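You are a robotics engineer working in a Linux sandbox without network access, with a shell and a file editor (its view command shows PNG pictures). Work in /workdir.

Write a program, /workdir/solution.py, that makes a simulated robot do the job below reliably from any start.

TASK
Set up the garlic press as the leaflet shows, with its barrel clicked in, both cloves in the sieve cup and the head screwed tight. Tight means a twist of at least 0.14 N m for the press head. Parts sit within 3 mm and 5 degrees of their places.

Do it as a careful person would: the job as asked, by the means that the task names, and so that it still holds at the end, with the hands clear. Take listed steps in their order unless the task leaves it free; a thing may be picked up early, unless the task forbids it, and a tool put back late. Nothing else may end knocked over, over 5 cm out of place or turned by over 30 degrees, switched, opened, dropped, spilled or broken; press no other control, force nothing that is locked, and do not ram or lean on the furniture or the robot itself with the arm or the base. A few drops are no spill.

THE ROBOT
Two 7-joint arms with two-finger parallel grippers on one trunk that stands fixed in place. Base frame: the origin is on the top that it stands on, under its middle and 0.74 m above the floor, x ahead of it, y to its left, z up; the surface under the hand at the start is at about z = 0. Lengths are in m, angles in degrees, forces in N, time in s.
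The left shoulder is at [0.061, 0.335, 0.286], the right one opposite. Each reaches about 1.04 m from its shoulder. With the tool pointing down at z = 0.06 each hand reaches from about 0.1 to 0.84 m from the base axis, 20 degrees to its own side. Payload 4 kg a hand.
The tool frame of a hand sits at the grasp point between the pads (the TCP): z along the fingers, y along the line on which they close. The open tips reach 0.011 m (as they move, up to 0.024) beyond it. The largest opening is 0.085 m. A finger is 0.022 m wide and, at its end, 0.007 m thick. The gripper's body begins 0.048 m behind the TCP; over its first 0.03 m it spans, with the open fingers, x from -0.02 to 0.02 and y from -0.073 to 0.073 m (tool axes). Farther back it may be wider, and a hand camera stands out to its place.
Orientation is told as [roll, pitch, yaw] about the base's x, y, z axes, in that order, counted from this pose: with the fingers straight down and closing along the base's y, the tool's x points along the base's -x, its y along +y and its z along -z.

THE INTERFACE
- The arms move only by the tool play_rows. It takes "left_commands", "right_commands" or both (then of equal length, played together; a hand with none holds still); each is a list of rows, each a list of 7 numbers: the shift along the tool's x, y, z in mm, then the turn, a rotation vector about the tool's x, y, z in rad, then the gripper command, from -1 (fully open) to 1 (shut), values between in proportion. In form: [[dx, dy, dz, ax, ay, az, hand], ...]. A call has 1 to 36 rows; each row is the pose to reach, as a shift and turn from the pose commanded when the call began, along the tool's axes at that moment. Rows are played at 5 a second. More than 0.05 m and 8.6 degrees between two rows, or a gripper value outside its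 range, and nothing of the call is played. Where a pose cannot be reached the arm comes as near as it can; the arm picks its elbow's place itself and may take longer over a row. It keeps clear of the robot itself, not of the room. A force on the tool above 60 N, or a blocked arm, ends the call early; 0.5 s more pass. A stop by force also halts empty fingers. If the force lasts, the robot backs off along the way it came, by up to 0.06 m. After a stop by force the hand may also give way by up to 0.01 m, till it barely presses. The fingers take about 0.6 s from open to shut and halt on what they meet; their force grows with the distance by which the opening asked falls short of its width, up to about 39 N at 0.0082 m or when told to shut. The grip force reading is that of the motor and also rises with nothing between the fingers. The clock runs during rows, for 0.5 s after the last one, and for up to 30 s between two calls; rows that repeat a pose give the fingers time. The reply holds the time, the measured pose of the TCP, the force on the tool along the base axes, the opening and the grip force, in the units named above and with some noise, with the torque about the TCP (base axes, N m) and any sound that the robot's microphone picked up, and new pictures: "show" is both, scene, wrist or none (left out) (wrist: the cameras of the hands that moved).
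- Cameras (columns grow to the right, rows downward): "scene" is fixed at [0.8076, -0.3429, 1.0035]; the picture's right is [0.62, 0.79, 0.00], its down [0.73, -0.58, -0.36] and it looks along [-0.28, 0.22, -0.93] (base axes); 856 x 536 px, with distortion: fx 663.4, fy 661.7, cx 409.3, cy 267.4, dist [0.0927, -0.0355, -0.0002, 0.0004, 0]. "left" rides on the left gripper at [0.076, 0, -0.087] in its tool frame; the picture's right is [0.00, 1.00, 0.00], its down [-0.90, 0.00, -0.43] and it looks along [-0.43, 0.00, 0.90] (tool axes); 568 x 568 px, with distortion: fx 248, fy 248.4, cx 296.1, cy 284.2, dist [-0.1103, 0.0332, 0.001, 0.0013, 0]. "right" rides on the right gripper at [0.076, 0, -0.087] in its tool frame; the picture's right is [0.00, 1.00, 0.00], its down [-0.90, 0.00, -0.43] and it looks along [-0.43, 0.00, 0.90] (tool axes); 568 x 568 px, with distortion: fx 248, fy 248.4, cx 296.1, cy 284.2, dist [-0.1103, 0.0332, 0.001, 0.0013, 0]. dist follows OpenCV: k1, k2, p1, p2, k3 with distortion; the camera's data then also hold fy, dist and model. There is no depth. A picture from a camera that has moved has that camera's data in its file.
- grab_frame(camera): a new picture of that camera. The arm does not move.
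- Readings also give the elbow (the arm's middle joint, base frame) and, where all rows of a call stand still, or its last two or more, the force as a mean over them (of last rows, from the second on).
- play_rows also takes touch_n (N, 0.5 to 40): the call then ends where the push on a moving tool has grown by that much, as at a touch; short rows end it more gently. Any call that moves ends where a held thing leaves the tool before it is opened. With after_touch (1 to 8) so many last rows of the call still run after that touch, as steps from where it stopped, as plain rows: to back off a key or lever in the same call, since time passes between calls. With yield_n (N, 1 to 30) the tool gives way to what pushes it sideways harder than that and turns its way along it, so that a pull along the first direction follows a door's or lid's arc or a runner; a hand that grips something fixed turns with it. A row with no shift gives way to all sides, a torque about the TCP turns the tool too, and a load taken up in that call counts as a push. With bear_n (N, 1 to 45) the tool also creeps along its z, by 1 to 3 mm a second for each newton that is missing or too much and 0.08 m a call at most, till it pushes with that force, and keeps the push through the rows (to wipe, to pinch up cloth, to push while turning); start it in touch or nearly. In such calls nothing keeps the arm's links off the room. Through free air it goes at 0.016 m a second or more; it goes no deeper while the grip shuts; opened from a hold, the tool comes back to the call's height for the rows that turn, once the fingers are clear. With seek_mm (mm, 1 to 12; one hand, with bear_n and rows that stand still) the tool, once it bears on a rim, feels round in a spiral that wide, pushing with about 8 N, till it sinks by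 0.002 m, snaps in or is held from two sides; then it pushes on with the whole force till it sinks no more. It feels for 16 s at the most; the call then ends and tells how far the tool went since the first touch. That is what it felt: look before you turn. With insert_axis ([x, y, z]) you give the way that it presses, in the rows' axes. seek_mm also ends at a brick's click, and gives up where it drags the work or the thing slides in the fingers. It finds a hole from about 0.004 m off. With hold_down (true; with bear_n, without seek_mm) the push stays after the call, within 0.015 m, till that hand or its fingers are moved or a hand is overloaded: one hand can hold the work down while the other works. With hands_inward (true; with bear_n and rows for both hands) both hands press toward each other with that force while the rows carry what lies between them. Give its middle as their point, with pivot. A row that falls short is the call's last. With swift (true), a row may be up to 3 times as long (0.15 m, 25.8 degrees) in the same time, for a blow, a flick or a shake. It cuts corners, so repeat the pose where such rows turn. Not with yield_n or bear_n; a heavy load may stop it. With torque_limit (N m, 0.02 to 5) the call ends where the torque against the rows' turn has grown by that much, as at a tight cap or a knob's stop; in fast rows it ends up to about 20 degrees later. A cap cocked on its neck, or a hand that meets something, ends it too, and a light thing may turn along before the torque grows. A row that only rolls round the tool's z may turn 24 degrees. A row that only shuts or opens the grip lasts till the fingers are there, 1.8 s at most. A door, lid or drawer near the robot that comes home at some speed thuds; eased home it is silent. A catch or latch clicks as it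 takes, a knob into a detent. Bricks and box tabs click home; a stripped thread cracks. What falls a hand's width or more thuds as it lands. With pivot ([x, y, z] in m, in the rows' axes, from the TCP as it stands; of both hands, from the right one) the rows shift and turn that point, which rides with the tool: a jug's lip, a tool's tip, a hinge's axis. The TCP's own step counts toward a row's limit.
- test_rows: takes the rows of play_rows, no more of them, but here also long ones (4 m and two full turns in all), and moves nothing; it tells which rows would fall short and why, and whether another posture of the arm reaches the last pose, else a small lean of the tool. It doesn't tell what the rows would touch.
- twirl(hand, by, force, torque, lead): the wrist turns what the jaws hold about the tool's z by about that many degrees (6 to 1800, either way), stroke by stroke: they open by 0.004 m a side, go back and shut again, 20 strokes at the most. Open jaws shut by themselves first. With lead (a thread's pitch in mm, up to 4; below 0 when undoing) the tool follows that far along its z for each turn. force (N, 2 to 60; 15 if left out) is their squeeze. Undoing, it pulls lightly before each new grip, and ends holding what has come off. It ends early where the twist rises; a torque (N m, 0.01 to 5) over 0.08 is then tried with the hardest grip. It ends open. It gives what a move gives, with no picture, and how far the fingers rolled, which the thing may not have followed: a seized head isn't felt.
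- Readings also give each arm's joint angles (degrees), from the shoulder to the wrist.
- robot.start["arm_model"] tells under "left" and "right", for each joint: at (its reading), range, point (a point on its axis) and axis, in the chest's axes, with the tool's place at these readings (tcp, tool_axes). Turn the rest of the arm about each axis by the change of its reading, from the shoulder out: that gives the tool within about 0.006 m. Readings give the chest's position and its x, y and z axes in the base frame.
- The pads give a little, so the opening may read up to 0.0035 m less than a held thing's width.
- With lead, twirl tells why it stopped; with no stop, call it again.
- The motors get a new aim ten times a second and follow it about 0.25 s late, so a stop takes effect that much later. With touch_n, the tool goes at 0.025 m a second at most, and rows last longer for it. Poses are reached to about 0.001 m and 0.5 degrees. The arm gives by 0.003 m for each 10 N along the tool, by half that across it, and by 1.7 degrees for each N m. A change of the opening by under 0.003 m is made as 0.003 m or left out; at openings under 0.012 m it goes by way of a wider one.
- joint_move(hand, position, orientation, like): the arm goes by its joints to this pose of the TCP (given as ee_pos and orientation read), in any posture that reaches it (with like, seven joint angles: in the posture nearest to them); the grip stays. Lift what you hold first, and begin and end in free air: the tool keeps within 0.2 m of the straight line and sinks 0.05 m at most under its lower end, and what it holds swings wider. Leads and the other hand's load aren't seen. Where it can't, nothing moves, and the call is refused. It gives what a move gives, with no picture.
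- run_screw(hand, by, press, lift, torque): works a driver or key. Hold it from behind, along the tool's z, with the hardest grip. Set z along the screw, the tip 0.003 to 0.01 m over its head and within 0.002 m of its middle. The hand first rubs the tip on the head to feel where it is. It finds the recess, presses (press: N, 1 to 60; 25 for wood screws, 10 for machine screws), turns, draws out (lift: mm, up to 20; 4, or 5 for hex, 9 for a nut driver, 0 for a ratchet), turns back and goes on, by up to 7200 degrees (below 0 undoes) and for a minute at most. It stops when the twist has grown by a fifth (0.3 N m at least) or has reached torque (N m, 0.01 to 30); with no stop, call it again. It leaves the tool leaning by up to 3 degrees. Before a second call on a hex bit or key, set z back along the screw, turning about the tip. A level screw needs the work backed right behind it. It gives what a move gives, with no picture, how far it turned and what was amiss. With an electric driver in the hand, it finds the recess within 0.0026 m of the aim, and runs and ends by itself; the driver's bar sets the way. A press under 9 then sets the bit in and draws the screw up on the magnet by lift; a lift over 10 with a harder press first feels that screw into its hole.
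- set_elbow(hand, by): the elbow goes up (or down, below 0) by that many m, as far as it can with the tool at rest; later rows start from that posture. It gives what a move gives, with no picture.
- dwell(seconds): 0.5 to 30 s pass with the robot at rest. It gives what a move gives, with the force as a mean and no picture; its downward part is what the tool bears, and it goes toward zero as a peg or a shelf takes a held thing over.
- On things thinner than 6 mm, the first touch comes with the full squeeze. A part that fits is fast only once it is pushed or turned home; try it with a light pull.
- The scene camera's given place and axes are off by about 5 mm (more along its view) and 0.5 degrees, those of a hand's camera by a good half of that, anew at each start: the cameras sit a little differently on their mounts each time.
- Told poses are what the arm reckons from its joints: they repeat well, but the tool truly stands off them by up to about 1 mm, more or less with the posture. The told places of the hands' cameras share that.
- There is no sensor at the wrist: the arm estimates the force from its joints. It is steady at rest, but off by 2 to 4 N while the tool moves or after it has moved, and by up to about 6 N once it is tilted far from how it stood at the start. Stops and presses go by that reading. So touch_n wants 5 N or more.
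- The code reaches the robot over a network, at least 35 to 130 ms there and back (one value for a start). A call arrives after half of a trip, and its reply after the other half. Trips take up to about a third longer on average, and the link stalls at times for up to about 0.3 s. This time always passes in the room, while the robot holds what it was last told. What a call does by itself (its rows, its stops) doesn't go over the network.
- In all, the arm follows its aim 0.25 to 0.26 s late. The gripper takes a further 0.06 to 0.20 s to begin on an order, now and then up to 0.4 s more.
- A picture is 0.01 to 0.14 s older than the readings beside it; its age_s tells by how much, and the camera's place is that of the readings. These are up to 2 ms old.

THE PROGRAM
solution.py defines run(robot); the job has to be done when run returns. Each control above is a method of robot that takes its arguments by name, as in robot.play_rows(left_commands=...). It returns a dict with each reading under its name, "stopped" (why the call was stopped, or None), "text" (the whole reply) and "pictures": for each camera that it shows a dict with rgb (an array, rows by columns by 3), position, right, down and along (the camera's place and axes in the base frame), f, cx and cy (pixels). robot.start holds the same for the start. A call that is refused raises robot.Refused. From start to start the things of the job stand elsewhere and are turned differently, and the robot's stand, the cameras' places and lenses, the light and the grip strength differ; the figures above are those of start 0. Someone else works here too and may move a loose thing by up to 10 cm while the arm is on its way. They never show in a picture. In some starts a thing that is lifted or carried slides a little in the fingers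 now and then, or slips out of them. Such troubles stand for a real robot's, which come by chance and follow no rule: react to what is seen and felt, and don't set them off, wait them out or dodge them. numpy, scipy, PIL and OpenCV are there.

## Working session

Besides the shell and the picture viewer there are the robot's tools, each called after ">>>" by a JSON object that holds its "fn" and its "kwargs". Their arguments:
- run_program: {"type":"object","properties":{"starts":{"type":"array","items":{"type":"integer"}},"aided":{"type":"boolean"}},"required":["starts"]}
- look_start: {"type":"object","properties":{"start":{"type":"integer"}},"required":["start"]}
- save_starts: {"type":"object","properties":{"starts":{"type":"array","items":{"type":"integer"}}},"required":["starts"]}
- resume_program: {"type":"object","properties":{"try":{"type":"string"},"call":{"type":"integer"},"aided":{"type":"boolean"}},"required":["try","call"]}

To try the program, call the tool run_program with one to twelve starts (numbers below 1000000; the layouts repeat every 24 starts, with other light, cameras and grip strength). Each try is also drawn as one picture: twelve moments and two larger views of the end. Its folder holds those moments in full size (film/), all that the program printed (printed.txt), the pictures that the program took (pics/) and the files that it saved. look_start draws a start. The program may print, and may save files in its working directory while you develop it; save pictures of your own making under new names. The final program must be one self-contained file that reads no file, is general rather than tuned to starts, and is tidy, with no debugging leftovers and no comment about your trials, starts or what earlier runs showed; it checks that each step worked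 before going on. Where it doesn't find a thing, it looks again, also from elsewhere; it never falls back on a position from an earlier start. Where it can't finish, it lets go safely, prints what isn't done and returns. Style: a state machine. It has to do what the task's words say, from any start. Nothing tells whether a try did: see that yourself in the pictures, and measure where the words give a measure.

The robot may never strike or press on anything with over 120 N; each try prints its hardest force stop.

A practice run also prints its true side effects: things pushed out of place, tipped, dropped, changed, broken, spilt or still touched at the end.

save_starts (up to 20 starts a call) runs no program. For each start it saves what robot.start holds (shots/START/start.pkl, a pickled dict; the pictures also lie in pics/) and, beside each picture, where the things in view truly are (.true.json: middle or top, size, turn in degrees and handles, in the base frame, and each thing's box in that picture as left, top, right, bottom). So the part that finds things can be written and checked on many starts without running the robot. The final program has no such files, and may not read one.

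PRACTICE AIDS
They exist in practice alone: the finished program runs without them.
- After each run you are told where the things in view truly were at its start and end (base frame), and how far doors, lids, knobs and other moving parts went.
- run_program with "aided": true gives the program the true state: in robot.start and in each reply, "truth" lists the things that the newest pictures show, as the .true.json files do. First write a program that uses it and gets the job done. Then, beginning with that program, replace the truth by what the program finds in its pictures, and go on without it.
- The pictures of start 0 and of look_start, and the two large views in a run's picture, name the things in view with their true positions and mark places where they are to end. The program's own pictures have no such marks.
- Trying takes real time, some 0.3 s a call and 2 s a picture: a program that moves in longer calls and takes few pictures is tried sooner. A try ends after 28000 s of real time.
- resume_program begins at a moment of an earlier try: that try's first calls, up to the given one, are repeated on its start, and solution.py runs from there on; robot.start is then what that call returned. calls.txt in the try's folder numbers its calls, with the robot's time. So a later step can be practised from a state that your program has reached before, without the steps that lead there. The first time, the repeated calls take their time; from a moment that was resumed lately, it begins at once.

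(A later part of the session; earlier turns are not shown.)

```bash
cd /workdir && cat src/h_job.py
```

```text
# ----------------------------------------------------------------------------
# The job
# ----------------------------------------------------------------------------

State = Enum("State", "SURVEY NEXT SCAN SEARCH INSPECT PLAN APPROACH GRASP DRAG CARRY SET_DOWN "
                      "FIT FASTEN RELEASE CHECK RECOVER FINISH DONE")

ORDER = ("catch cup", "yoke", "barrel", "sieve cup", "first clove", "second clove", "head")


class Job:
    """Takes the parts to the stand in the leaflet's order. Each state's method returns the next state."""

    PATIENCE = 24       # plans and troubles with one part before it is given up
    THREAD = 720        # degrees from where the head's thread takes to where it is home
    PLAY = 2            # degrees that the barrel gives in its hexagon as the head is tightened

    def __init__(self, robot):
        self.robot = robot
        self.arms = [Arm(robot, side, self.listen) for side in ("left", "right")]
        self.room = Room(self.arms)
        self.eyes, self.planner = Eyes(robot, self.room), Planner(self.room)
        self.things, self.stand = self.room.things, self.room.things["stand"]
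        self.arm = None         # the arm that is out; the other is parked
        self.part = self.pick = self.place = None
        self.aside = False      # whether the part is only to be got out of the way
        self.clicked = self.tight = False
        self.turned = 0.0       # how far the head has been screwed on
        self.garlic = 0.0       # how much of it was last seen in the sieve cup
        self.effort, self.last_trouble = Counter(), None

    def run(self, state=State.SURVEY):
        while state is not State.DONE:
            try:
                state = getattr(self, state.name.lower())()
            except Trouble as trouble:
                state = self.after_trouble(state, trouble)
            except (ArithmeticError, ValueError, cv2.error) as error:
                state = self.after_trouble(state, Trouble(f"a picture or a plan couldn't be worked out ({error})", 4))
        self.report()

    def after_trouble(self, state, trouble):
        part, self.last_trouble = self.part, trouble
        self.effort[part] += trouble.weight
        if self.arm:
            self.planner.failed.append(self.arm.goal)
        if isinstance(trouble, Dropped):
            self.arm.load, part.upset = None, True
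            part.seated = np.linalg.norm((part.T - self.stand.T)[:2, 3]) < 0.05
            if not part.seated:
                self.room.put(part, part.shape.resting(pose(part.T[:3, :3]), part.middle()), 0.01)
                part.lost = True
        if state is State.FINISH:
            return State.DONE
        return State.RECOVER if self.effort[part] <= self.PATIENCE else State.FINISH

    def is_done(self, part):
        """Whether a part needs no more handling. Once the head is on, the barrel is pressed through it."""
        if part.kind == "barrel":
            return part.seated and (self.clicked or self.things["head"].seated)
        return part.seated and (part.kind != "head" or self.clicked and self.tight)

    def listen(self, text):
        for line in text.splitlines():
            if "heard" in line and ("snap" in line or "pop" in line):
                self.clicked = line.rfind("snap") > line.rfind("pop")

    def report(self):
        left = [f"the {name} is not in place" for name in ORDER if not self.things[name].seated]
        left += ["the barrel is not clicked in"] * (not self.clicked) + ["the head is not tight"] * (not self.tight)
        if left:
            print(f"Not done: {'; '.join(left)}. Last trouble: {self.last_trouble}")
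        else:
            print("The garlic press is set up.")

    # -- getting about and looking ---------------------------------------------

    def use(self, arm):
        """Bring an arm out (None: neither), with the other one parked."""
        if self.arm and self.arm is not arm:
            self.room.park(self.arm)
        self.arm = arm

    def switching(self):
        """What it costs to go on with each arm."""
        return {arm: 1.0 * (arm is not self.arm) + 1.5 * (not arm.calibrated) for arm in self.arms}

    def look_at(self, point, distance, arms=None, **how):
        """Bring a hand's camera over a point and take a view."""
        choices = [(*self.planner.outlook(arm, point, distance, **how), arm) for arm in arms or self.arms]
        _, q, arm = min(choices, key=lambda choice: choice[0] + self.switching()[choice[2]])
        if q is None:
            raise Trouble("no camera can be brought there")
        self.use(arm)
        self.room.travel(arm, q)
        return self.eyes.look(arm)

    def circle(self, arm, thing, height, distances, **how):
        """Views of the point at a height over a thing's origin, each from another side."""
        poses = []
        for distance in distances:
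            yield self.look_at(thing.T[:3, 3] + height * UP, distance, [arm], unlike=poses, **how)
            poses.append(arm.T)

    def viewer(self, point, distance, **how):
        """The arm that can best look at a point, with its camera calibrated."""
        extra = self.switching()
        arm = min(self.arms, key=lambda arm: self.planner.outlook(arm, point, distance, **how)[0] + extra[arm])
        if not arm.calibrated:
            self.calibrate(arm)
        return arm

    def calibrate(self, arm):
        """Look at the stand from four sides, to learn how the arm's camera sits."""
        views = self.circle(arm, self.stand, 0.0, (0.3, 0.2, 0.26, 0.2))
        first = next(views)
        if self.stand not in self.eyes.update(first):
            self.stand.lost = True
            raise Trouble("the stand isn't where it was seen")
        self.eyes.calibrate(arm, [first, *views])

    def make_room(self):
        """For a part that can't be taken: measure the leaflet from close by, so that the hands need not
        keep so far from it; failing that, have a neighbour put aside."""
        leaflet, part = self.things["leaflet"], self.part
        part.crowds = None
        if leaflet.doubt > 0.01:
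            point = leaflet.middle() + 0.1 * unit(part.middle() - leaflet.middle())
            if self.eyes.measure_leaflet(self.look_at(point, 0.33, [arm for arm in self.arms if arm.calibrated])):
                return
        neighbour = None if self.aside else self.planner.hindrance(part, self.switching())
        if neighbour:
            neighbour.crowds = part

    def outlooks(self, thing):
        """Views in which to look for a thing: of where it last was, of the scene, then of each part of the table."""
        last = next((t.middle() for t in (thing, self.stand) if t.T is not None), np.array([0.3, 0, 0]))
        places = [np.array([x, y, 0]) for x in (0.1, 0.35, 0.6, 0.85) for y in (-0.35, -0.1, 0.15, 0.35)]
        places.sort(key=lambda place: np.linalg.norm(place - last))
        for place in [last] * (thing.T is not None) + [None] + places:
            if place is None:
                self.use(None)
                yield self.eyes.look()
            elif any(self.planner.outlook(arm, place, 0.33)[1] is not None for arm in self.arms):
                yield self.look_at(place, 0.33)

    # -- states ----------------------------------------------------------------

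    def survey(self):
        """Raise and park both arms, and see where things are."""
        for arm in self.arms:
            arm.move(raised(arm.T, max(0.0, 0.36 - arm.T[2, 3])), pace=0.03)
        self.eyes.search(self.eyes.look(), [self.things["leaflet"]])
        for arm in self.arms:
            self.room.park(arm)
        self.eyes.search(self.eyes.look(), [thing for thing in self.things.values() if thing.lost])
        return State.NEXT

    def next(self):
        left = [self.things[name] for name in ORDER if not self.is_done(self.things[name])]
        if not left:
            return State.FINISH
        due = [part for part in left if part.kind == left[0].kind]
        strays = [part for part in left if part not in due and (part.crowds in due or self.room.blocks_stand(part))]
        self.part = min(strays or due, key=lambda part: (part.lost, self.effort[part]))
        self.aside = bool(strays)
        if self.things["leaflet"].lost or self.stand.lost:
            return State.SEARCH
        if self.part.seated:
            return State.PLAN
        if self.room.may_perch(self.part):
            return State.SCAN
        return State.SEARCH if self.part.lost else State.INSPECT

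    def scan(self):
        """Look at the stand from three sides, for a part that may have fallen on it."""
        height = SEATS[self.part.kind].entry
        arm = self.viewer(self.stand.T[:3, 3] + height * UP, 0.23, slant=25)
        self.eyes.find_perched(list(self.circle(arm, self.stand, height, [0.23] * 3, slant=25)), self.part)
        return State.SEARCH if self.part.lost else State.INSPECT

    def search(self):
        thing = next(thing for thing in (self.things["leaflet"], self.stand, self.part) if thing.lost)
        for view in self.outlooks(thing):
            self.eyes.update(view)
            if thing.lost and thing is self.part and not thing.upset:
                thing.upset = True
                self.eyes.search(view, [thing])
                thing.upset = not thing.lost
            if not thing.lost:
                return State.NEXT
        thing.ghosts = []
        raise Trouble(f"the {thing.name} wasn't found", 9)

    def inspect(self):
        """Have a closer look at how the part rests, and at what stands round it."""
        part, point = self.part, self.part.middle()
        end_on = part.kind == "sieve cup" and 45 < lean(part.T) < 135
        how = dict(slant=42, axis=part.T[:3, 2]) if end_on else dict(slant=15)
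        view = self.look_at(point, 0.22, [self.viewer(point, 0.22, **how)], **how)
        if part not in self.eyes.update(view, part):
            raise Trouble(f"the {part.name} isn't where it was seen")
        part.rest = lean(part.T)
        cup = self.things["catch cup"]
        if part.kind == "yoke" and part.upset and cup.seated and self.eyes.follow(view, cup) is False:
            self.part = cup
            raise Trouble("the falling yoke may have knocked the catch cup out of its ring")
        if part.upset and gap(part.T, self.seat(self.home()))[0] < 0.004 and part.kind != "head":
            part.seated = True
            return State.CHECK
        if np.linalg.norm(part.middle() - point) > 0.04:
            raise Trouble(f"the {part.name} has moved")
        return State.PLAN

    def plan(self):
        self.effort[self.part] += 1
        if self.effort[self.part] > self.PATIENCE:
            return State.FINISH
        self.pick, self.place = self.planner.plan(self.part, self.switching(), self.aside)
        if self.pick is None:
            self.make_room()
            raise Trouble(f"there is no way to take the {self.part.name}", 2)
        if not self.pick.arm.calibrated:
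            self.calibrate(self.pick.arm)
            return State.NEXT
        self.use(self.pick.arm)
        return State.APPROACH

    def approach(self):
        """Close in on the part, looking again till it is seen to stay where it is."""
        arm, part, pick = self.arm, self.part, self.pick
        planned = part.T
        self.room.travel(arm, pick.hover)
        arm.jaws(pick.grip.opening)
        for back in (Planner.APPROACH, 0.04, 0.04, 0.04):
            before = part.T
            arm.move(backed(part.T @ inv(pick.hold), back))
            if (self.stand if part.seated else part) not in self.eyes.update(self.eyes.look(arm)):
                raise Trouble(f"the {part.name} isn't seen before the hand")
            distance, angle = gap(planned, part.T)
            way = between(arm.T, part.T @ inv(pick.hold), 5)
            clearance = self.room.tool_gaps(way, tool_points(pick.grip.opening), (part,)).min()
            if distance > 0.012 or angle > 12 or clearance < -0.001:
                raise Trouble(f"the {part.name} or a neighbour has moved")
            if back < Planner.APPROACH and gap(before, part.T)[0] < 0.0015:
                return State.GRASP
        raise Trouble(f"the {part.name} doesn't stay put")

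    def grasp(self):
        arm, part, grip = self.arm, self.part, self.pick.grip
        target = part.T @ inv(self.pick.hold)
        arm.move(backed(target, 0.028))
        if arm.move(target, touch_n=9) and gap(arm.T, target)[0] > 0.002:
            raise Trouble(f"the fingers met something before they reached the {part.name}")
        if part.kind == "clove":
            self.pinch()
        else:
            arm.jaws(0.0)
        if self.place and self.place.hover is None:
            return State.DRAG
        if part.kind != "clove" and abs(arm.opening - grip.width + 0.0005) > 0.003:
            raise Trouble(f"the fingers didn't close on the {part.name} as they should")
        part.upset = False
        off = untwist(inv(arm.T) @ target)
        arm.load, arm.hold = part, twist(off * [1, 0, 1, 0, 1, 0]) @ self.pick.hold
        if part.seated:
            return State.FASTEN
        arm.move(raised(arm.T, Planner.LIFT), pace=0.012)
        return State.CARRY

    def pinch(self):
        """Take a clove with the least squeeze that holds it. One that has fallen may lie on a broader side."""
        arm = self.arm
        for opening in np.arange(self.pick.grip.width - 0.0007 + 0.002 * self.part.upset, 0.0105, -0.001):
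            arm.jaws(opening + 0.0035)
            arm.jaws(opening)
            if arm.squeeze > 1.0:
                return
        raise Trouble("there is no clove between the fingers")

    def drag(self):
        """Draw the part over the table, hooked or held anyhow."""
        arm, part, end = self.arm, self.part, self.place.target @ inv(self.pick.hold)
        if self.pick.grip.width:
            part.upset, end = True, raised(end, 0.002)
        arm.move(end, pace=0.01, touch_n=15)
        part.T = arm.T @ self.pick.hold
        return State.RELEASE

    def carry(self):
        self.room.travel(self.arm, self.place.hover)
        return State.FIT if self.place.seats else State.SET_DOWN

    def set_down(self):
        """Put the part on the table, to take it again with a better grip."""
        arm, part = self.arm, self.part
        view = self.eyes.look(arm)
        part.upset = not self.eyes.in_hand(view, arm)
        self.eyes.update(view)
        planned = self.place.target
        target = part.shape.resting(pose(planned[:3, :3]), apply(planned, part.shape.middle[None])[0])
        if not arm.move(raised(target, 0.012) @ inv(arm.hold), touch_n=10):
            arm.move(raised(target, -0.002) @ inv(arm.hold), pace=0.004, touch_n=6)
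        return State.RELEASE

    def fit(self):
        {"barrel": self.fit_barrel, "clove": self.line_up}.get(self.part.kind, self.fit_plain)()
        self.part.seated = True
        return State.FASTEN

    def fasten(self):
        """Screw or press the part home. A barrel that sticks high up is let go instead, so that it can sink."""
        if self.part.kind == "barrel" and self.height() > self.home() + 0.004:
            return State.RELEASE
        if self.part.kind == "head" and not self.tight:
            self.screw()
        if self.part.kind in ("barrel", "head"):
            self.press_home()
        return State.RELEASE

    def release(self):
        arm, part = self.arm, self.part
        arm.load = None
        arm.jaws(self.pick.grip.opening)
        arm.move(backed(arm.T, 0.06))
        if part.seated:
            return State.CHECK
        self.room.put(part, settled(part.shape, part.T), 0.008)
        part.rest, part.crowds = lean(part.T), None
        return State.NEXT

    def check(self):
        """See that the part sits where it should; in doubt, look from other sides too."""
        arm, part = self.arm, self.part
        self.room.put(part, self.seat(self.home()), 0.0)
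        arm.jaws(WIDE)
        for view in self.circle(arm, part, part.shape.middle[2], [0.2] * 3, slant=0 if part.kind == "clove" else 22):
            if self.stand not in self.eyes.update(view):
                raise Trouble("the stand isn't seen under the hand")
            if part.kind != "clove" and self.eyes.is_in_place(view, part):
                return State.NEXT
            if part.kind == "clove" and self.eyes.garlic(view) > self.garlic + 0.06:
                self.garlic = self.eyes.garlic(view)
                return State.NEXT
        part.seated, part.lost, part.upset, self.turned, self.tight = False, True, True, 0.0, False
        raise Trouble(f"the {part.name} doesn't sit where it should")

    def recover(self):
        """After a trouble: put down what is held, or back off with empty fingers."""
        arm = self.arm
        if arm is None:
            return State.NEXT if self.part else State.SURVEY
        if arm.load and self.part.seated:
            return State.RELEASE
        if arm.load:
            arm.move(raised(arm.T, 0.03))
            pick = self.pick._replace(hold=arm.hold, hover=arm.q)
            self.place = self.planner.upright(self.part, pick) or self.planner.lying(self.part, pick)
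            if self.place is None:
                raise Trouble(f"there is no room to put the {self.part.name} down")
            return State.CARRY
        if arm.opening > arm.asked + 0.003:
            arm.jaws(arm.opening + 0.012)
        for _ in range(3):
            if self.room.tool_gaps(arm.T[None], tool_points(arm.opening))[0] < 0.04:
                arm.move(backed(arm.T, 0.03))
        arm.jaws(WIDE)
        return State.CHECK if self.part and self.part.seated and not self.stand.lost else State.NEXT

    def finish(self):
        """Leave the hands empty and clear."""
        arm = self.arm
        if arm and arm.load:
            arm.move(raised(arm.T, -apply(arm.load.T, arm.load.shape.points)[:, 2].min()), touch_n=6)
            arm.load = None
            arm.jaws(self.pick.grip.opening)
            arm.move(backed(arm.T, 0.06))
        self.use(None)
        return State.DONE

    # -- putting the parts in ----------------------------------------------------

    def seat(self, height):
        """The part's pose at a height on the axis of what takes it, turned about as it is now."""
        below = {"catch cup": "stand", "yoke": "stand", "barrel": "yoke"}.get(self.part.kind, "barrel")
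        base = self.things[below]
        top = apply(inv(self.stand.T) @ base.T, base.shape.high[None] * UP)[0]
        spin = heading((inv(self.stand.T) @ self.part.T)[:3, 0])
        if self.part.kind == "yoke":
            spin -= wrap(spin, 180)
        if self.part.kind == "head" and not self.part.seated:       # so that its handle ends along the yoke
            spin -= wrap(spin - self.PLAY, 180)
        return self.stand.T @ shift(top[0], top[1], height) @ turn(2, spin)

    def home(self):
        """The height at which the part should sit by now."""
        seat = SEATS[self.part.kind]
        unscrewed = max(0, 1 - self.turned / self.THREAD) if self.part.kind == "head" else 0
        return seat.home + unscrewed * (seat.release - seat.home)

    def line_up(self):
        """Bring the held part down to just over its seat, going by pictures of both."""
        arm, part, seat = self.arm, self.part, SEATS[self.part.kind]
        for rise in (0.014, 0.004):
            view = self.eyes.look(arm)
            if not self.eyes.in_hand(view, arm):
                raise Trouble(f"the {part.name} isn't seen in the fingers")
            if part.kind == "sieve cup":
                part.T = self.eyes.right_way_round(view, part, part.T)
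                arm.hold = inv(arm.T) @ part.T
                if lean(part.T) > 90:
                    raise Trouble("the sieve cup is upside down")
            if self.stand not in self.eyes.update(view):
                raise Trouble("the stand isn't seen under the hand")
            if np.linalg.norm((self.seat(0) - part.T)[:2, 3]) > 0.015:
                raise Trouble("the stand has moved")
            arm.move(self.seat(seat.entry + rise) @ inv(arm.hold), pace=0.01)

    def height(self):
        return (inv(self.stand.T) @ self.part.T)[2, 3]

    def lower(self, height, force):
        """Lower the held part till it is at a height or meets that force. Returns its height."""
        self.arm.move(self.seat(height) @ inv(self.arm.hold), pace=0.004, touch_n=force)
        return self.height()

    def enter(self, aim, enough):
        """Lower the held part into its seat toward a height, till it gets at least as low as `enough`."""
        arm = self.arm
        for attempt in range(3):
            self.line_up()
            if self.lower(aim, 8) < enough:
                return
            if attempt:
                arm.stay(2, bear_n=10, seek_mm=3, insert_axis=(-arm.T[2, :3]).tolist())
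                if self.lower(aim, 8) < enough:
                    return
            arm.move(raised(arm.T, SEATS[self.part.kind].entry + 0.025 - self.height()))
        raise Trouble(f"the {self.part.name} won't go in")

    def fit_plain(self):
        seat = SEATS[self.part.kind]
        self.enter(seat.release - 0.002 * (seat.release - seat.home < 0.005), seat.release + 0.003)

    def spin(self, degrees, pace=8.0, **feel):
        """Turn the hand clockwise about the part's axis. Returns the angle that it went, and
        whether a twist stopped it."""
        arm, before = self.arm, self.arm.T
        axis = shift(*self.part.T[:3, 3]) @ turn(2, heading(self.part.T[:3, 0]))
        tool = inv(arm.hold) if arm.load else inv(axis) @ arm.T
        way = axis @ turn(2, -np.linspace(0, degrees, 2 + int(abs(degrees) / pace))[1:]) @ tool
        stopped = arm.play([*way, way[-1]], **feel)
        return degrees / 2 + wrap(heading(before[:3, 0]) - heading(arm.T[:3, 0]) - degrees / 2), stopped

    def fit_barrel(self):
        """Turn the barrel on the yoke, pressing lightly, till its hexagon drops in."""
        arm, shoulder = self.arm, 0.070
        self.enter(shoulder - 0.007, shoulder + 0.004)
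        step = math.copysign(11, -arm.chain.wound(arm.q))
        for aside in [(0, 0), *ring(0.001, 5)]:
            for _ in range(6):
                if self.height() < shoulder - 0.004:
                    self.lower(SEATS["barrel"].home, 15)
                    return
                self.spin(step, pace=1.5, bear_n=7)
            step = -step
            arm.move(shift(*aside, 0.003) @ self.seat(shoulder) @ inv(arm.hold))
        raise Trouble("the barrel's hexagon doesn't drop in")

    def press_home(self):
        """Press down, ever harder, till the barrel is heard to click."""
        arm = self.arm
        for force in (32, 45):
            if not self.clicked:
                arm.stay(6, bear_n=force)
        for _ in range(4):      # the push is still on, and each step adds a few newtons to it
            if not self.clicked:
                arm.move(raised(arm.T, -0.002), pace=0.001)
        if not self.clicked:
            raise Trouble("the barrel doesn't click in")

    def screw(self):
        """Screw the head down. Toward the thread's end it goes by short strokes, till its handle
        is seen to stay behind the fingers as they slip round it. A stroke that the twist has
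        stopped doesn't count: the hand then springs back and takes the head along."""
        arm, stalls = self.arm, 0
        while self.turned < 2 * self.THREAD and stalls < 4:
            stroke = 15 if stalls else np.clip(self.THREAD - 45 - self.turned, 15, 180)
            if arm.chain.wound(arm.q) > (55 if stroke > 40 else 115):
                self.regrip()
            elif stalls:
                self.regrip(0)
            stroke, handle = min(stroke, 135 - arm.chain.wound(arm.q)), heading(arm.hold[:3, 0])
            pace, limit = (8, 0.6) if stroke > 15 else (3, 1.3)
            went, stopped = self.spin(stroke, pace, bear_n=8, torque_limit=limit)
            if not self.eyes.in_hand(self.eyes.look(arm), arm, twisted=True):
                raise Trouble("the head isn't seen in the fingers")
            behind = abs(wrap(heading(arm.hold[:3, 0]) - handle, 180))
            self.turned += went - behind
            stalls = stalls + 1 if behind > 7 or stopped else 0
            if behind > max(7, went - 4) and not stopped and self.turned > self.THREAD - 90:
                self.tight = True
                return
        raise Trouble("the head jams on its thread" if stalls else "the head's thread doesn't take", 3)

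    def regrip(self, back=180):
        """Let go of the head, turn the wrist back over its handle and take it again, square to the handle."""
        arm, head = self.arm, self.part
        arm.load, head.T = None, self.seat(self.home())
        arm.jaws(WIDE)
        arm.move(raised(arm.T, 0.018))
        self.spin(-back)
        target = min(head.T @ turn(2, BOTH_WAYS) @ self.pick.grip.at, key=lambda T: gap(arm.T, T)[1])
        arm.move(target, touch_n=9)
        arm.jaws(0.0)
        arm.load, arm.hold = head, inv(arm.T) @ head.T


def run(robot):
    Job(robot).run()
```

```bash
cd /workdir && cat src/a_geometry.py src/b_things.py src/c_arm.py
```

```text
"""Sets up a garlic press as its leaflet shows: catch cup, yoke, barrel, sieve cup, two cloves, head.

Things are found and measured by fitting their edges to the cameras' pictures. One arm works at a time,
while the other is parked. The state machine at the end of the file takes each part through

    NEXT -> (SEARCH) -> INSPECT -> PLAN -> APPROACH -> GRASP -> CARRY -> FIT -> FASTEN -> RELEASE -> CHECK

A part that can't go to its seat with the grip at hand goes by DRAG or SET_DOWN and is taken again.
A step that fails raises a Trouble, which leads to RECOVER, or to FINISH when a part has to be given up.
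"""

import math
from collections import Counter, namedtuple
from enum import Enum
from functools import lru_cache, partial
from itertools import islice

import cv2
import numpy as np
from scipy.sparse.csgraph import dijkstra
from scipy.spatial.transform import Rotation

# ----------------------------------------------------------------------------
# Poses (4 x 4 matrices, metres) and solids
# ----------------------------------------------------------------------------

UP = np.array([0.0, 0.0, 1.0])
TOOL_DOWN = np.diag([-1.0, 1.0, -1.0, 1.0])


def unit(v):
    v = np.asarray(v, float)
    return v / np.maximum(np.linalg.norm(v, axis=-1, keepdims=True), 1e-12)


def wrap(degrees, period=360.0):
    return (degrees + period / 2) % period - period / 2


def pose(R=None, t=(0.0, 0.0, 0.0)):
    T = np.eye(4)
    if R is not None:
        T[:3, :3] = R
    T[:3, 3] = t
    return T


def shift(x=0.0, y=0.0, z=0.0):
    return pose(t=(x, y, z))


def raised(T, height):
    return shift(z=height) @ T


def backed(T, distance):
    """A tool pose drawn back along its own fingers."""
    return T @ shift(z=-distance)


def turn(axis, degrees):
    """Pose(s) turned about axis 0, 1 or 2."""
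    a = np.radians(np.asarray(degrees, float))
    T = np.tile(np.eye(4), a.shape + (1, 1))
    i, j = (axis + 1) % 3, (axis + 2) % 3
    T[..., i, i] = T[..., j, j] = np.cos(a)
    T[..., j, i] = np.sin(a)
    T[..., i, j] = -np.sin(a)
    return T


def twist(six):
    """Pose from a shift and a rotation vector."""
    return pose(Rotation.from_rotvec(six[3:]).as_matrix(), six[:3])


def untwist(T):
    return np.r_[T[:3, 3], Rotation.from_matrix(T[:3, :3]).as_rotvec()]


def inv(T):
    return np.linalg.inv(T)


def apply(T, points):
    """Points (n, 3) under one pose or under each of a stack of poses."""
    return points @ np.swapaxes(T[..., :3, :3], -1, -2) + T[..., None, :3, 3]


def gap(A, B):
    """Distance (m) and angle (degrees) between two poses."""
    six = untwist(inv(A) @ B)
    return np.linalg.norm(six[:3]), math.degrees(np.linalg.norm(six[3:]))


def between(A, B, count):
    """`count` poses on the straight way from A to B, ending with B."""
    six = untwist(inv(A) @ B)
    return np.array([A @ twist(six * (i + 1) / count) for i in range(count)])


def heading(v):
    return math.degrees(math.atan2(v[1], v[0]))


def lean(T):
    """Angle (degrees) between the z of a pose, or of each of a stack, and the vertical."""
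    return np.degrees(np.arccos(np.clip(T[..., 2, 2], -1.0, 1.0)))


def ring(radius, count, start=0.0):
    a = np.radians(start + np.arange(count) * 360.0 / count)
    return radius * np.c_[np.cos(a), np.sin(a)]


def lattice(*steps):
    """All points that have these steps along the axes."""
    return np.stack(np.meshgrid(*steps), -1).reshape(-1, len(steps))


class PlaneField:
    """Signed distance to a plane figure, looked up in a raster."""

    def __init__(self, loops):
        corners = np.vstack(loops)
        size = np.ptp(corners, axis=0)
        self.cell = max(0.0002, size.max() / 700)
        self.low = corners.min(0) - 0.03
        self.count = np.ceil((size + 0.06) / self.cell).astype(int)
        inside = np.zeros(self.count[::-1], np.uint8)
        cv2.fillPoly(inside, [np.round((loop - self.low) / self.cell * 16).astype(np.int32)
                              for loop in loops], 1, shift=4)
        self.field = self.cell * (cv2.distanceTransform(1 - inside, cv2.DIST_L2, 0)
                                  - cv2.distanceTransform(inside, cv2.DIST_L2, 0) + inside)

    def __call__(self, a, b):
        a, b = (a - self.low[0]) / self.cell + 0.5, (b - self.low[1]) / self.cell + 0.5
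        i, j = np.clip(a, 0, self.count[0] - 1), np.clip(b, 0, self.count[1] - 1)
        return self.field[j.astype(int), i.astype(int)] + self.cell * np.hypot(a - i, b - j)


def along_line(a, b, spacing, sure=1.0):
    count = max(1, int(np.linalg.norm(b - a) / spacing))
    return a + np.outer((np.arange(count) + 0.5) / count, b - a), np.tile(sure * unit(b - a), (count, 1))


class Turned:
    """A solid of revolution about z. The profile runs anticlockwise as (r, z) in mm.
    With `creases`, an edge shows also where the faces on both its sides are seen. With a `lip`,
    only those points of the profile make sure edges from above: polished walls mirror the table."""

    def __init__(self, profile, at=None, tint=None, shows=True, creases=False, lip=()):
        self.profile, self.creases, self.lip = np.array(profile, float) / 1000, creases, lip
        self.at, self.tint, self.shows = np.eye(4) if at is None else at, tint, shows
        self.field = None

    def distance(self, p):
        if self.field is None:
            whole = np.vstack([self.profile, self.profile[::-1] * [-1, 1]])
            self.field = PlaneField([whole if self.profile[0, 0] == 0 else self.profile])
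        return self.field(np.hypot(p[..., 0], p[..., 1]), p[..., 2])

    def corners(self):
        return np.vstack([np.c_[ring(r, 24), np.full(24, z)] for r, z in self.profile])

    def edges(self, eye, spacing):
        """Points and directions of the edges between a face seen from `eye` and a hidden one."""
        lines, plain = [], 0.25 if self.lip and unit(eye - self.profile[:, 1].max() * UP)[2] > 0.45 else 1.0
        steps = np.roll(self.profile, -1, 0) - self.profile
        for number, ((r, z), before, after) in enumerate(zip(self.profile, np.roll(steps, 1, 0), steps)):
            if r > 0:
                around = ring(1.0, max(8, int(2 * math.pi * r / spacing)))
                seen = [dz * (around @ eye[:2] - r) > dr * (eye[2] - z) for dr, dz in (before, after)]
                juts = before[0] * after[1] > before[1] * after[0]
                around = around[(seen[0] != seen[1]) & juts | seen[0] & seen[1] & self.creases]
                sure = 1.0 if number in self.lip else plain
                lines.append((np.insert(r * around, 2, z, 1), sure * np.insert(around[:, ::-1] * [-1, 1], 2, 0, 1)))
        reach, bearing = max(math.hypot(eye[0], eye[1]), 1e-6), math.atan2(eye[1], eye[0])
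        for (r0, z0), (r1, z1) in zip(self.profile, self.profile[1:]):
            if z1 - z0 > 0.0005:
                cosine = (r0 + (r1 - r0) * (eye[2] - z0) / (z1 - z0)) / reach
                for side in (-1, 1) if abs(cosine) < 0.97 else ():
                    a = bearing + side * math.acos(cosine)
                    out = np.array([math.cos(a), math.sin(a), 0.0])
                    lines.append(along_line(r0 * out + z0 * UP, r1 * out + z1 * UP, spacing, plain))
        return lines


class Slab:
    """A plane figure (outline first, then holes; mm) drawn out from z0 to z1."""

    def __init__(self, loops, z0, z1, at=None, tint=None, shows=True):
        self.loops = [np.array(loop, float) / 1000 for loop in loops]
        self.z0, self.z1, self.shows = z0 / 1000, z1 / 1000, shows
        self.at, self.tint = np.eye(4) if at is None else at, tint
        self.field = None

    def distance(self, p):
        if self.field is None:
            self.field = PlaneField(self.loops)
        flat = self.field(p[..., 0], p[..., 1])
        tall = np.maximum(self.z0 - p[..., 2], p[..., 2] - self.z1)
        return np.hypot(np.maximum(flat, 0), np.maximum(tall, 0)) + np.minimum(np.maximum(flat, tall), 0)

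    def corners(self):
        return np.vstack([np.insert(self.loops[0], 2, z, 1) for z in (self.z0, self.z1)])

    def edges(self, eye, spacing):
        """Points and directions of the edges between a face seen from `eye` and a hidden one."""
        lines = []
        for number, loop in enumerate(self.loops):
            step = np.roll(loop, -1, 0) - loop
            outward = np.c_[step[:, 1], -step[:, 0]] * (-1 if number else 1)
            seen = np.sum(outward * (eye[:2] - loop), 1) > 0
            for i, (a, d) in enumerate(zip(loop, step)):
                for z, face_seen in ((self.z0, eye[2] < self.z0), (self.z1, eye[2] > self.z1)):
                    if seen[i] != face_seen:
                        lines.append(along_line(np.r_[a, z], np.r_[a + d, z], spacing))
                if seen[i] != seen[i - 1]:
                    lines.append(along_line(np.r_[a, self.z0], np.r_[a, self.z1], spacing))
        return lines


class Shape:
    """A rigid thing made of solids."""

    def __init__(self, *solids):
        self.solids, self.tint = solids, solids[0].tint
        self.points = np.vstack([apply(s.at, s.corners()) for s in solids])
        self.low, self.high = self.points.min(0), self.points.max(0)
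        self.middle = (self.low + self.high) / 2
        self.radius = np.linalg.norm(self.points - self.middle, axis=1).max()
        self.thickness = np.min(self.high - self.low)

    def distance(self, p):
        return np.min([s.distance((p - s.at[:3, 3]) @ s.at[:3, :3]) for s in self.solids], axis=0)

    def resting(self, R, place, height=0.0):
        """The pose, turned as R, with the middle over a place and the lowest point at a height."""
        T = shift(*place[:2]) @ R @ shift(*-self.middle)
        return raised(T, height - apply(T, self.points)[:, 2].min())

    @lru_cache(None)
    def skin(self, spacing, off=0.0):
        """Points all over the surface, or that far off it."""
        grid = lattice(*(np.arange(a - 0.7 * spacing, b + spacing, spacing) for a, b in zip(self.low, self.high)))
        d = self.distance(grid)
        points = grid[(d > 0) & (d <= spacing)]
        for _ in range(2):
            points = points - self.normals(points, 0.001) * (self.distance(points)[:, None] - off)
        return points

    def normals(self, points, step=0.0005):
        return unit(np.stack([self.distance(points + e) - self.distance(points - e) for e in step * np.eye(3)], 1))

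    def edges(self, eye, spacing):
        """Points and directions of the edges that can be seen from `eye`. The length of a
        direction tells how surely the edge shows there."""
        lines = [(apply(s.at, p), d @ s.at[:3, :3].T) for s in self.solids if s.shows
                 for p, d in s.edges((eye - s.at[:3, 3]) @ s.at[:3, :3], spacing)]
        points, directions = np.vstack([p for p, _ in lines]), np.vstack([d for _, d in lines])
        seen = ~self.hides(points, eye, -0.0002)
        return points[seen], directions[seen]

    def hides(self, points, eye, margin):
        """Which points lie behind this shape, grown by `margin`, as seen from `eye`."""
        way = unit(eye - points)
        nearest = np.sum((self.middle - points) * way, 1)
        miss = np.linalg.norm(points + nearest[:, None] * way - self.middle, axis=1)
        radius = self.radius + margin
        near = np.flatnonzero((miss < radius) & (nearest > -radius))
        run = np.maximum(nearest[near] - radius, 0.0008)
        end = np.minimum(nearest[near] + radius, np.linalg.norm(eye - points[near], axis=1) - 0.02)
        hidden = np.zeros(len(points), bool)
        least = 0.0005
        while len(near):
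            d = self.distance(points[near] + run[:, None] * way[near]) - margin
            hidden[near[d < 0]] = True
            run, least = run + np.maximum(d, least), least * 1.03
            going = (d >= 0) & (run < end)
            near, run, end = near[going], run[going], end[going]
        return hidden


def box(x0, x1, y0, y1, z0, z1, **more):
    return Slab([[(x0, y0), (x1, y0), (x1, y1), (x0, y1)]], z0, z1, **more)


def rod(radius, z0, z1, **more):
    return Turned([(0, z0), (radius, z0), (radius, z1), (0, z1)], **more)


# ----------------------------------------------------------------------------
# The things of the job and the robot's fixed parts (mm)
# ----------------------------------------------------------------------------

def post(x):
    return Turned([(0, 15), (9, 15), (9, 70), (4.9, 70), (4.9, 84), (2.9, 88), (0, 88)], at=shift(x))


def cup(foot, mouth, height, wall):
    profile = [(0, 0), (foot, 0), (mouth, height), (mouth - wall, height), (foot - wall + 0.3, wall), (0, wall)]
    return Shape(Turned(profile, tint="steel", creases=True, lip=(2, 3)))


YOKE_SIDE = [(74, 8), (66, 16), (44, 16), (22, 36), (-22, 36), (-44, 16), (-66, 16), (-74, 8)]
YOKE_HOLES = [ring(28.5, 6), ring(5.7, 8) + (60, 0), ring(5.7, 8) - (60, 0)]

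SHAPES = {
    "leaflet": Shape(box(-212, 212, 0, 1, 0, 304, at=shift(0, -0.093, 0.001) @ turn(0, -29.8)),
                     Slab([[(-90, 0), (96, 0), (62, 260)]], -212, 212, at=turn(1, 90) @ turn(2, 90), shows=False)),
    "stand": Shape(box(-84.7, 84.7, -54.7, 54.7, 4.5, 13.7, tint="green"), post(0.06), post(-0.06),
                   box(-82, 82, -52, 52, 0, 15, shows=False), Slab([ring(27, 16), ring(24, 16)], 15, 21, shows=False)),
    "saucer": Shape(Turned([(0, 0), (36, 0), (54.5, 10.3), (54, 12.5), (51.5, 15), (49.5, 13.5), (37.5, 4), (0, 4)],
                           tint="pale")),
    "catch cup": cup(22.4, 27.1, 32, 1.5),
    "yoke": Shape(Slab([YOKE_SIDE + [(-x, -y) for x, y in YOKE_SIDE], *YOKE_HOLES], -5, 5, tint="green")),
    "barrel": Shape(Turned([(15.3, 0), (21.7, 0), (21.7, 23.3), (28.5, 23.3), (28.5, 26.2), (23, 26.2), (23, 56.8),
                            (21.2, 58), (21.2, 3), (15.3, 3)], tint="brass", creases=True),
                    Slab([ring(25.5, 12), ring(21.2, 12)], 10, 23, tint="brass", shows=False)),
    "sieve cup": cup(20, 20, 44, 1.2),
    "clove": Shape(Turned([(0, -13.5), (4.6, -12.6), (6.6, -9), (7.2, -4), (6.6, 1), (4.6, 6), (2, 10.5), (0, 13.5)],
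                          at=turn(1, 90), tint="garlic")),
    "head": Shape(Turned([(0, 11), (24, 11), (24, 0), (27, 0), (27, 14.5), (12.6, 14.5), (12.6, 32.5), (0, 32.5)],
                         tint="brass"),
                  rod(17.5, 1, 11, shows=False), rod(4.7, 32.5, 60, shows=False),
                  rod(6, -26.3, 26.3, at=shift(z=0.064) @ turn(1, 90))),
}

# The ways in which a thing can rest on the table, the usual one first, each with the
# turn about the vertical (degrees) after which it looks the same again.
FLAT, OVER = np.eye(4), turn(1, 180)
RESTS = {"stand": [(FLAT, 180)], "saucer": [(FLAT, 0)], "yoke": [(FLAT, 180)],
         "clove": [(FLAT, 360), (turn(1, 17), 360)], "catch cup": [(FLAT, 0), (turn(1, 81.1), 360), (OVER, 0)],
         "sieve cup": [(FLAT, 0), (turn(1, 90), 360), (OVER, 0)],
         "barrel": [(FLAT, 0), (turn(1, 100.2), 360), (turn(1, 73.1), 360), (OVER, 0)],
         "head": [(turn(1, 90), 360), (turn(0, 112), 360), (FLAT, 180)]}

MAST = Shape(rod(46, 0, 50), rod(36, 50, 90), box(-90, 75, -28, 28, 80, 115),
             box(-22, 16, -18, 18, 0, 900, at=shift(z=0.1) @ turn(1, -13)))


def finger_reach(opening):
    """How far (m) the fingertips lie beyond the TCP at an opening."""
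    return 0.011 + math.sqrt(0.0572 ** 2 - (opening / 2 - 0.0055) ** 2) - 0.0436


@lru_cache(None)
def hand_shape(millimetres):
    """The gripper with its camera, in the tool frame, at an opening."""
    half, tip = millimetres / 2, 1000 * finger_reach(millimetres / 1000)
    knuckle = 58 + 0.22 * half
    across = turn(1, 90) @ turn(2, 90)
    solids = [rod(38, -175, -92), box(-20, 20, -43, 43, -95, -65), box(-20, 20, -20, 20, -65, -56),
              box(-55, -30, -17, 17, -116, -78), box(30, 76, -46, 46, -162, -138),
              box(-13, 13, -22, 22, -25, 2, at=shift(0.076, 0, -0.087) @ turn(1, -25.6))]
    for side in (1, -1):
        pad = [(half, tip), (half, tip - 38), (half + 14, tip - 38), (half + 13, tip - 18), (half + 7, tip)]
        link = [(half - 1, tip - 38), (8, -80), (knuckle, -85), (knuckle + 3, -72), (half + 21, tip - 40)]
        for figure, width in ((pad, 11), (link, 19)):
            solids.append(Slab([[(side * y, z) for y, z in figure[::side]]], -width, width, at=across))
    return Shape(*solids)


# ----------------------------------------------------------------------------
# The arms
# ----------------------------------------------------------------------------

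class Trouble(Exception):
    """A step went wrong in a way that another attempt may put right."""

    def __init__(self, what, weight=1):
        super().__init__(what)
        self.weight = weight


class Dropped(Trouble):
    """The held thing has left the fingers."""


def euler_zyz(R):
    return np.degrees(np.stack([np.arctan2(R[..., 1, 2], R[..., 0, 2]), np.arccos(np.clip(R[..., 2, 2], -1, 1)),
                                np.arctan2(R[..., 2, 1], -R[..., 2, 0])], -1))


class Chain:
    """Kinematics of one arm; joint angles are in degrees and come in stacks."""

    UPPER, FORE, HAND = 0.4208, 0.3143, 0.3095
    SWIVELS = np.radians([0, -15, 15, -30, 30, -50, 50, -70, 70])

    def __init__(self, start, side):
        model = start["arm_model"][side]
        chest = pose(np.transpose(start["chest axes"]), start["chest position"])
        self.zero = np.array(model["at"])
        self.low, self.high = np.transpose(model["range"])
        self.points = apply(chest, np.array(model["point"]))
        self.axes = unit(np.array(model["axis"]) @ chest[:3, :3].T)
        self.tool = chest @ pose(Rotation.from_matrix(np.transpose(model["tool_axes"])).as_matrix(), model["tcp"])
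        self.shoulder = np.r_[self.points[0, :2], self.points[1, 2]]
        self.sense = np.sign(self.axes[0, 2])
        self.cross = np.cross(np.eye(3), self.axes[:, None])

    def wound(self, q):
        """How far the last joint of a posture stands turned clockwise, seen along the fingers."""
        return q[6] * np.sign(self.axes[6] @ self.tool[:3, 2])

    def forward(self, q):
        """Tool poses, and a point on each joint's axis with that axis."""
        a = np.radians(q - self.zero)[..., None, None]
        steps = np.tile(np.eye(4), q.shape + (1, 1))
        steps[..., :3, :3] += np.sin(a) * self.cross + (1 - np.cos(a)) * (self.cross @ self.cross)
        steps[..., :3, 3] = self.points - (steps[..., :3, :3] @ self.points[..., None])[..., 0]
        for j in range(1, 7):
            steps[:, j] = steps[:, j - 1] @ steps[:, j]
        turned = steps[..., :3, :3]
        return (steps[:, 6] @ self.tool, (turned @ self.points[..., None])[..., 0] + steps[..., :3, 3],
                (turned @ self.axes[..., None])[..., 0])

    def solve(self, targets, q, rounds=12):
        """The postures nearest to q that reach the targets, and which of them do."""
        for _ in range(rounds):
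            T, points, axes = self.forward(q)
            miss = np.c_[targets[:, :3, 3] - T[:, :3, 3],
                         Rotation.from_matrix(targets[:, :3, :3] @ T[:, :3, :3].swapaxes(1, 2)).as_rotvec()]
            reached = np.linalg.norm(miss * [1, 1, 1, 0.1, 0.1, 0.1], axis=1) < 0.0003
            if reached.all():
                break
            J = np.concatenate([np.cross(axes, T[:, None, :3, 3] - points), axes], 2)
            step = np.degrees(J @ np.linalg.solve(J.swapaxes(1, 2) @ J + 1e-4 * np.eye(6), miss[..., None]))[..., 0]
            step /= np.maximum(1, np.abs(step).max(1, keepdims=True) / 15)
            q = np.clip(q + step, self.low + 3, self.high - 3)
        return q, reached

    def follow(self, q, *targets):
        """Postures along straight ways from posture q through the targets, or None."""
        way, T = [q[None]], self.forward(q[None])[0][0]
        for target in targets:
            distance, angle = gap(T, target)
            for T in between(T, target, 1 + int(distance / 0.012 + angle / 12)):
                q, reached = self.solve(T[None], way[-1])
                if not reached[0] or np.abs(q - way[-1]).max() > 20:
                    return None
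                way.append(q)
        return np.vstack(way)

    def postures(self, targets):
        """Rough postures for the targets: the number of the target of each, and the angles."""
        wrist = targets[:, :3, 3] - self.HAND * targets[:, :3, 2] - self.shoulder
        span = np.linalg.norm(wrist, axis=1)
        which = np.flatnonzero((span > 0.245) & (span < 0.733))
        wrist, span = wrist[which, None], span[which, None, None]
        out = wrist / span
        above = unit(UP - out * out[..., 2:])
        aside = np.cos(self.SWIVELS)[:, None] * above + np.sin(self.SWIVELS)[:, None] * np.cross(above, out)
        along = (self.UPPER ** 2 - self.FORE ** 2 + span ** 2) / (2 * span)
        elbow = along * out + np.sqrt(self.UPPER ** 2 - along ** 2) * aside
        upper, fore = elbow / self.UPPER, (wrist - elbow) / self.FORE
        hinge = unit(np.cross(upper, fore))
        bend = np.degrees(np.arccos(np.sum(upper * fore, -1, keepdims=True)))
        first = euler_zyz(np.stack([np.cross(hinge, upper), hinge, upper], -1))
        in_forearm = np.stack([np.cross(hinge, fore), hinge, fore], -2) @ targets[which, None, :3, :3]
        last = euler_zyz(in_forearm * [-1, -1, 1])
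        s = self.sense
        q = np.array([np.concatenate([a, bend, b], -1) for a in (first, first * [1, -1, 1] + [180, 0, 180])
                      for b in (last, last * [1, -1, 1] + [180, 0, 180])])
        q = wrap(q * [s, 1, -s, 1, -s, 1, -s]).reshape(-1, 7)
        which = np.tile(np.repeat(which, len(self.SWIVELS)), 4)
        allowed = np.all((q > self.low + 3) & (q < self.high - 3), 1)
        return which[allowed], q[allowed]

    def strain(self, q):
        """How awkward postures are: twisted, near a joint's end or near a singularity."""
        room = np.minimum(q - self.low, self.high - q)
        return (np.sum((q * [1 / 150, 0, 1 / 70, 0, 1 / 110, 0, 1 / 300]) ** 2, 1)
                + np.sum(np.maximum(0, 1 - room / [25, 15, 25, 18, 25, 15, 30]) ** 2, 1) * 3
                + np.maximum(0, 1 - np.abs(q[:, 5]) / 20) ** 2)

    def balls(self, T, joints):
        """Centres of the balls that cover the arm and its hand; their radii are BALLS."""
        shoulder = np.broadcast_to(self.shoulder, joints[:, 0].shape)
        corners = [shoulder * [1, 1, 0.2], shoulder, joints[:, 3], joints[:, 5], T[:, :3, 3] - 0.175 * T[:, :3, 2]]
        links = [a + (b - a) * (i + 1) / count for a, b, count in zip(corners, corners[1:], (4, 8, 6, 3))
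                 for i in range(count)]
        return np.concatenate([np.stack(links, 1), apply(T, HAND_BALLS[:, :3])], 1)


HAND_BALLS = np.array([(0, 0, -0.125, 0.05), (0, 0.03, -0.065, 0.05), (0, -0.03, -0.065, 0.05), (0, 0.03, -0.01, 0.035),
                       (0, -0.03, -0.01, 0.035), (0.055, 0.02, -0.15, 0.036), (0.055, -0.02, -0.15, 0.036),
                       (0.08, 0, -0.097, 0.03)])
BALLS = np.r_[[0.055] * 3, 0.065, [0.052] * 7, 0.06, [0.048] * 5, 0.052, [0.043] * 3, HAND_BALLS[:, 3]]
LINKS = len(BALLS) - len(HAND_BALLS)
WIDE = 0.085


class Arm:
    """One arm with its gripper and camera, and what it last reported."""

    def __init__(self, robot, side, ear):
        self.robot, self.side, self.ear = robot, side, ear
        self.chain = Chain(robot.start, side)
        self.read(robot.start)
        self.asked = WIDE
        self.mount = inv(self.T) @ camera_pose(robot.start["pictures"][side])
        self.calibrated = False
        self.load, self.hold = None, None
        self.goal = self.T      # where it last set out for

    def read(self, reply):
        side = self.side + "_"
        turned = Rotation.from_euler("xyz", reply[side + "orientation"], degrees=True).as_matrix()
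        self.T = pose(turned @ TOOL_DOWN[:3, :3], reply[side + "ee_pos"])
        self.q = np.array(reply[side + "joint angles"], float)
        self.opening, self.squeeze = reply[side + "gripper_width"], reply[side + "gripper_force"]

    def call(self, control, **arguments):
        """Use a control that moves the arm. Returns whether a touch or a twist ended it."""
        try:
            reply = getattr(self.robot, control)(**arguments)
        except self.robot.Refused as refusal:
            raise Trouble(f"a move of the {self.side} arm was refused: {refusal}") from None
        self.read(reply)
        self.ear(reply["text"])
        stop = reply["stopped"] or ""
        if self.load:
            self.load.T = self.T @ self.hold
            if "left the tool" in stop:
                raise Dropped(f"the {self.load.name} slipped out of the fingers")
        expected = "asked" in stop or "left the tool" in stop or "seek_mm" in arguments
        if "out of reach" in reply["text"] or stop and not expected:
            raise Trouble(f"the {self.side} arm stopped short: {stop or 'out of reach'}", 3 if stop else 1)
        return bool(stop)

    def play(self, way, **feel):
        """Go through poses, one a row. Returns whether a touch or a twist ended the move."""
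        for first in range(0, len(way), 36):
            begin = way[first - 1] if first else self.T
            rows = [[*map(float, untwist(inv(begin) @ T) * [1000, 1000, 1000, 1, 1, 1]), 1 - 2 * self.asked / WIDE]
                    for T in way[first:first + 36]]
            if self.call("play_rows", **{self.side + "_commands": rows}, **feel):
                return True
        return False

    def stay(self, rows, **feel):
        self.play([self.T] * rows, **feel)

    def move(self, target, pace=0.02, **feel):
        """Go straight to a pose by at most `pace` a row."""
        distance, angle = gap(self.T, target)
        return self.play([*between(self.T, target, max(1, math.ceil(max(distance / pace, angle / 6)))), target], **feel)

    def jaws(self, opening):
        self.asked = float(np.clip(opening, 0.0, WIDE))
        self.stay(3)

    def swing(self, q):
        """Go by the joints to a posture."""
        target = self.chain.forward(q[None])[0][0]
        angles = Rotation.from_matrix((target @ TOOL_DOWN)[:3, :3]).as_euler("xyz", degrees=True)
        self.call("joint_move", hand=self.side, position=target[:3, 3].tolist(), orientation=angles.tolist(),
                  like=q.tolist())
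        if gap(self.T, target)[0] > 0.01:
            raise Trouble(f"the {self.side} arm did not arrive")
```

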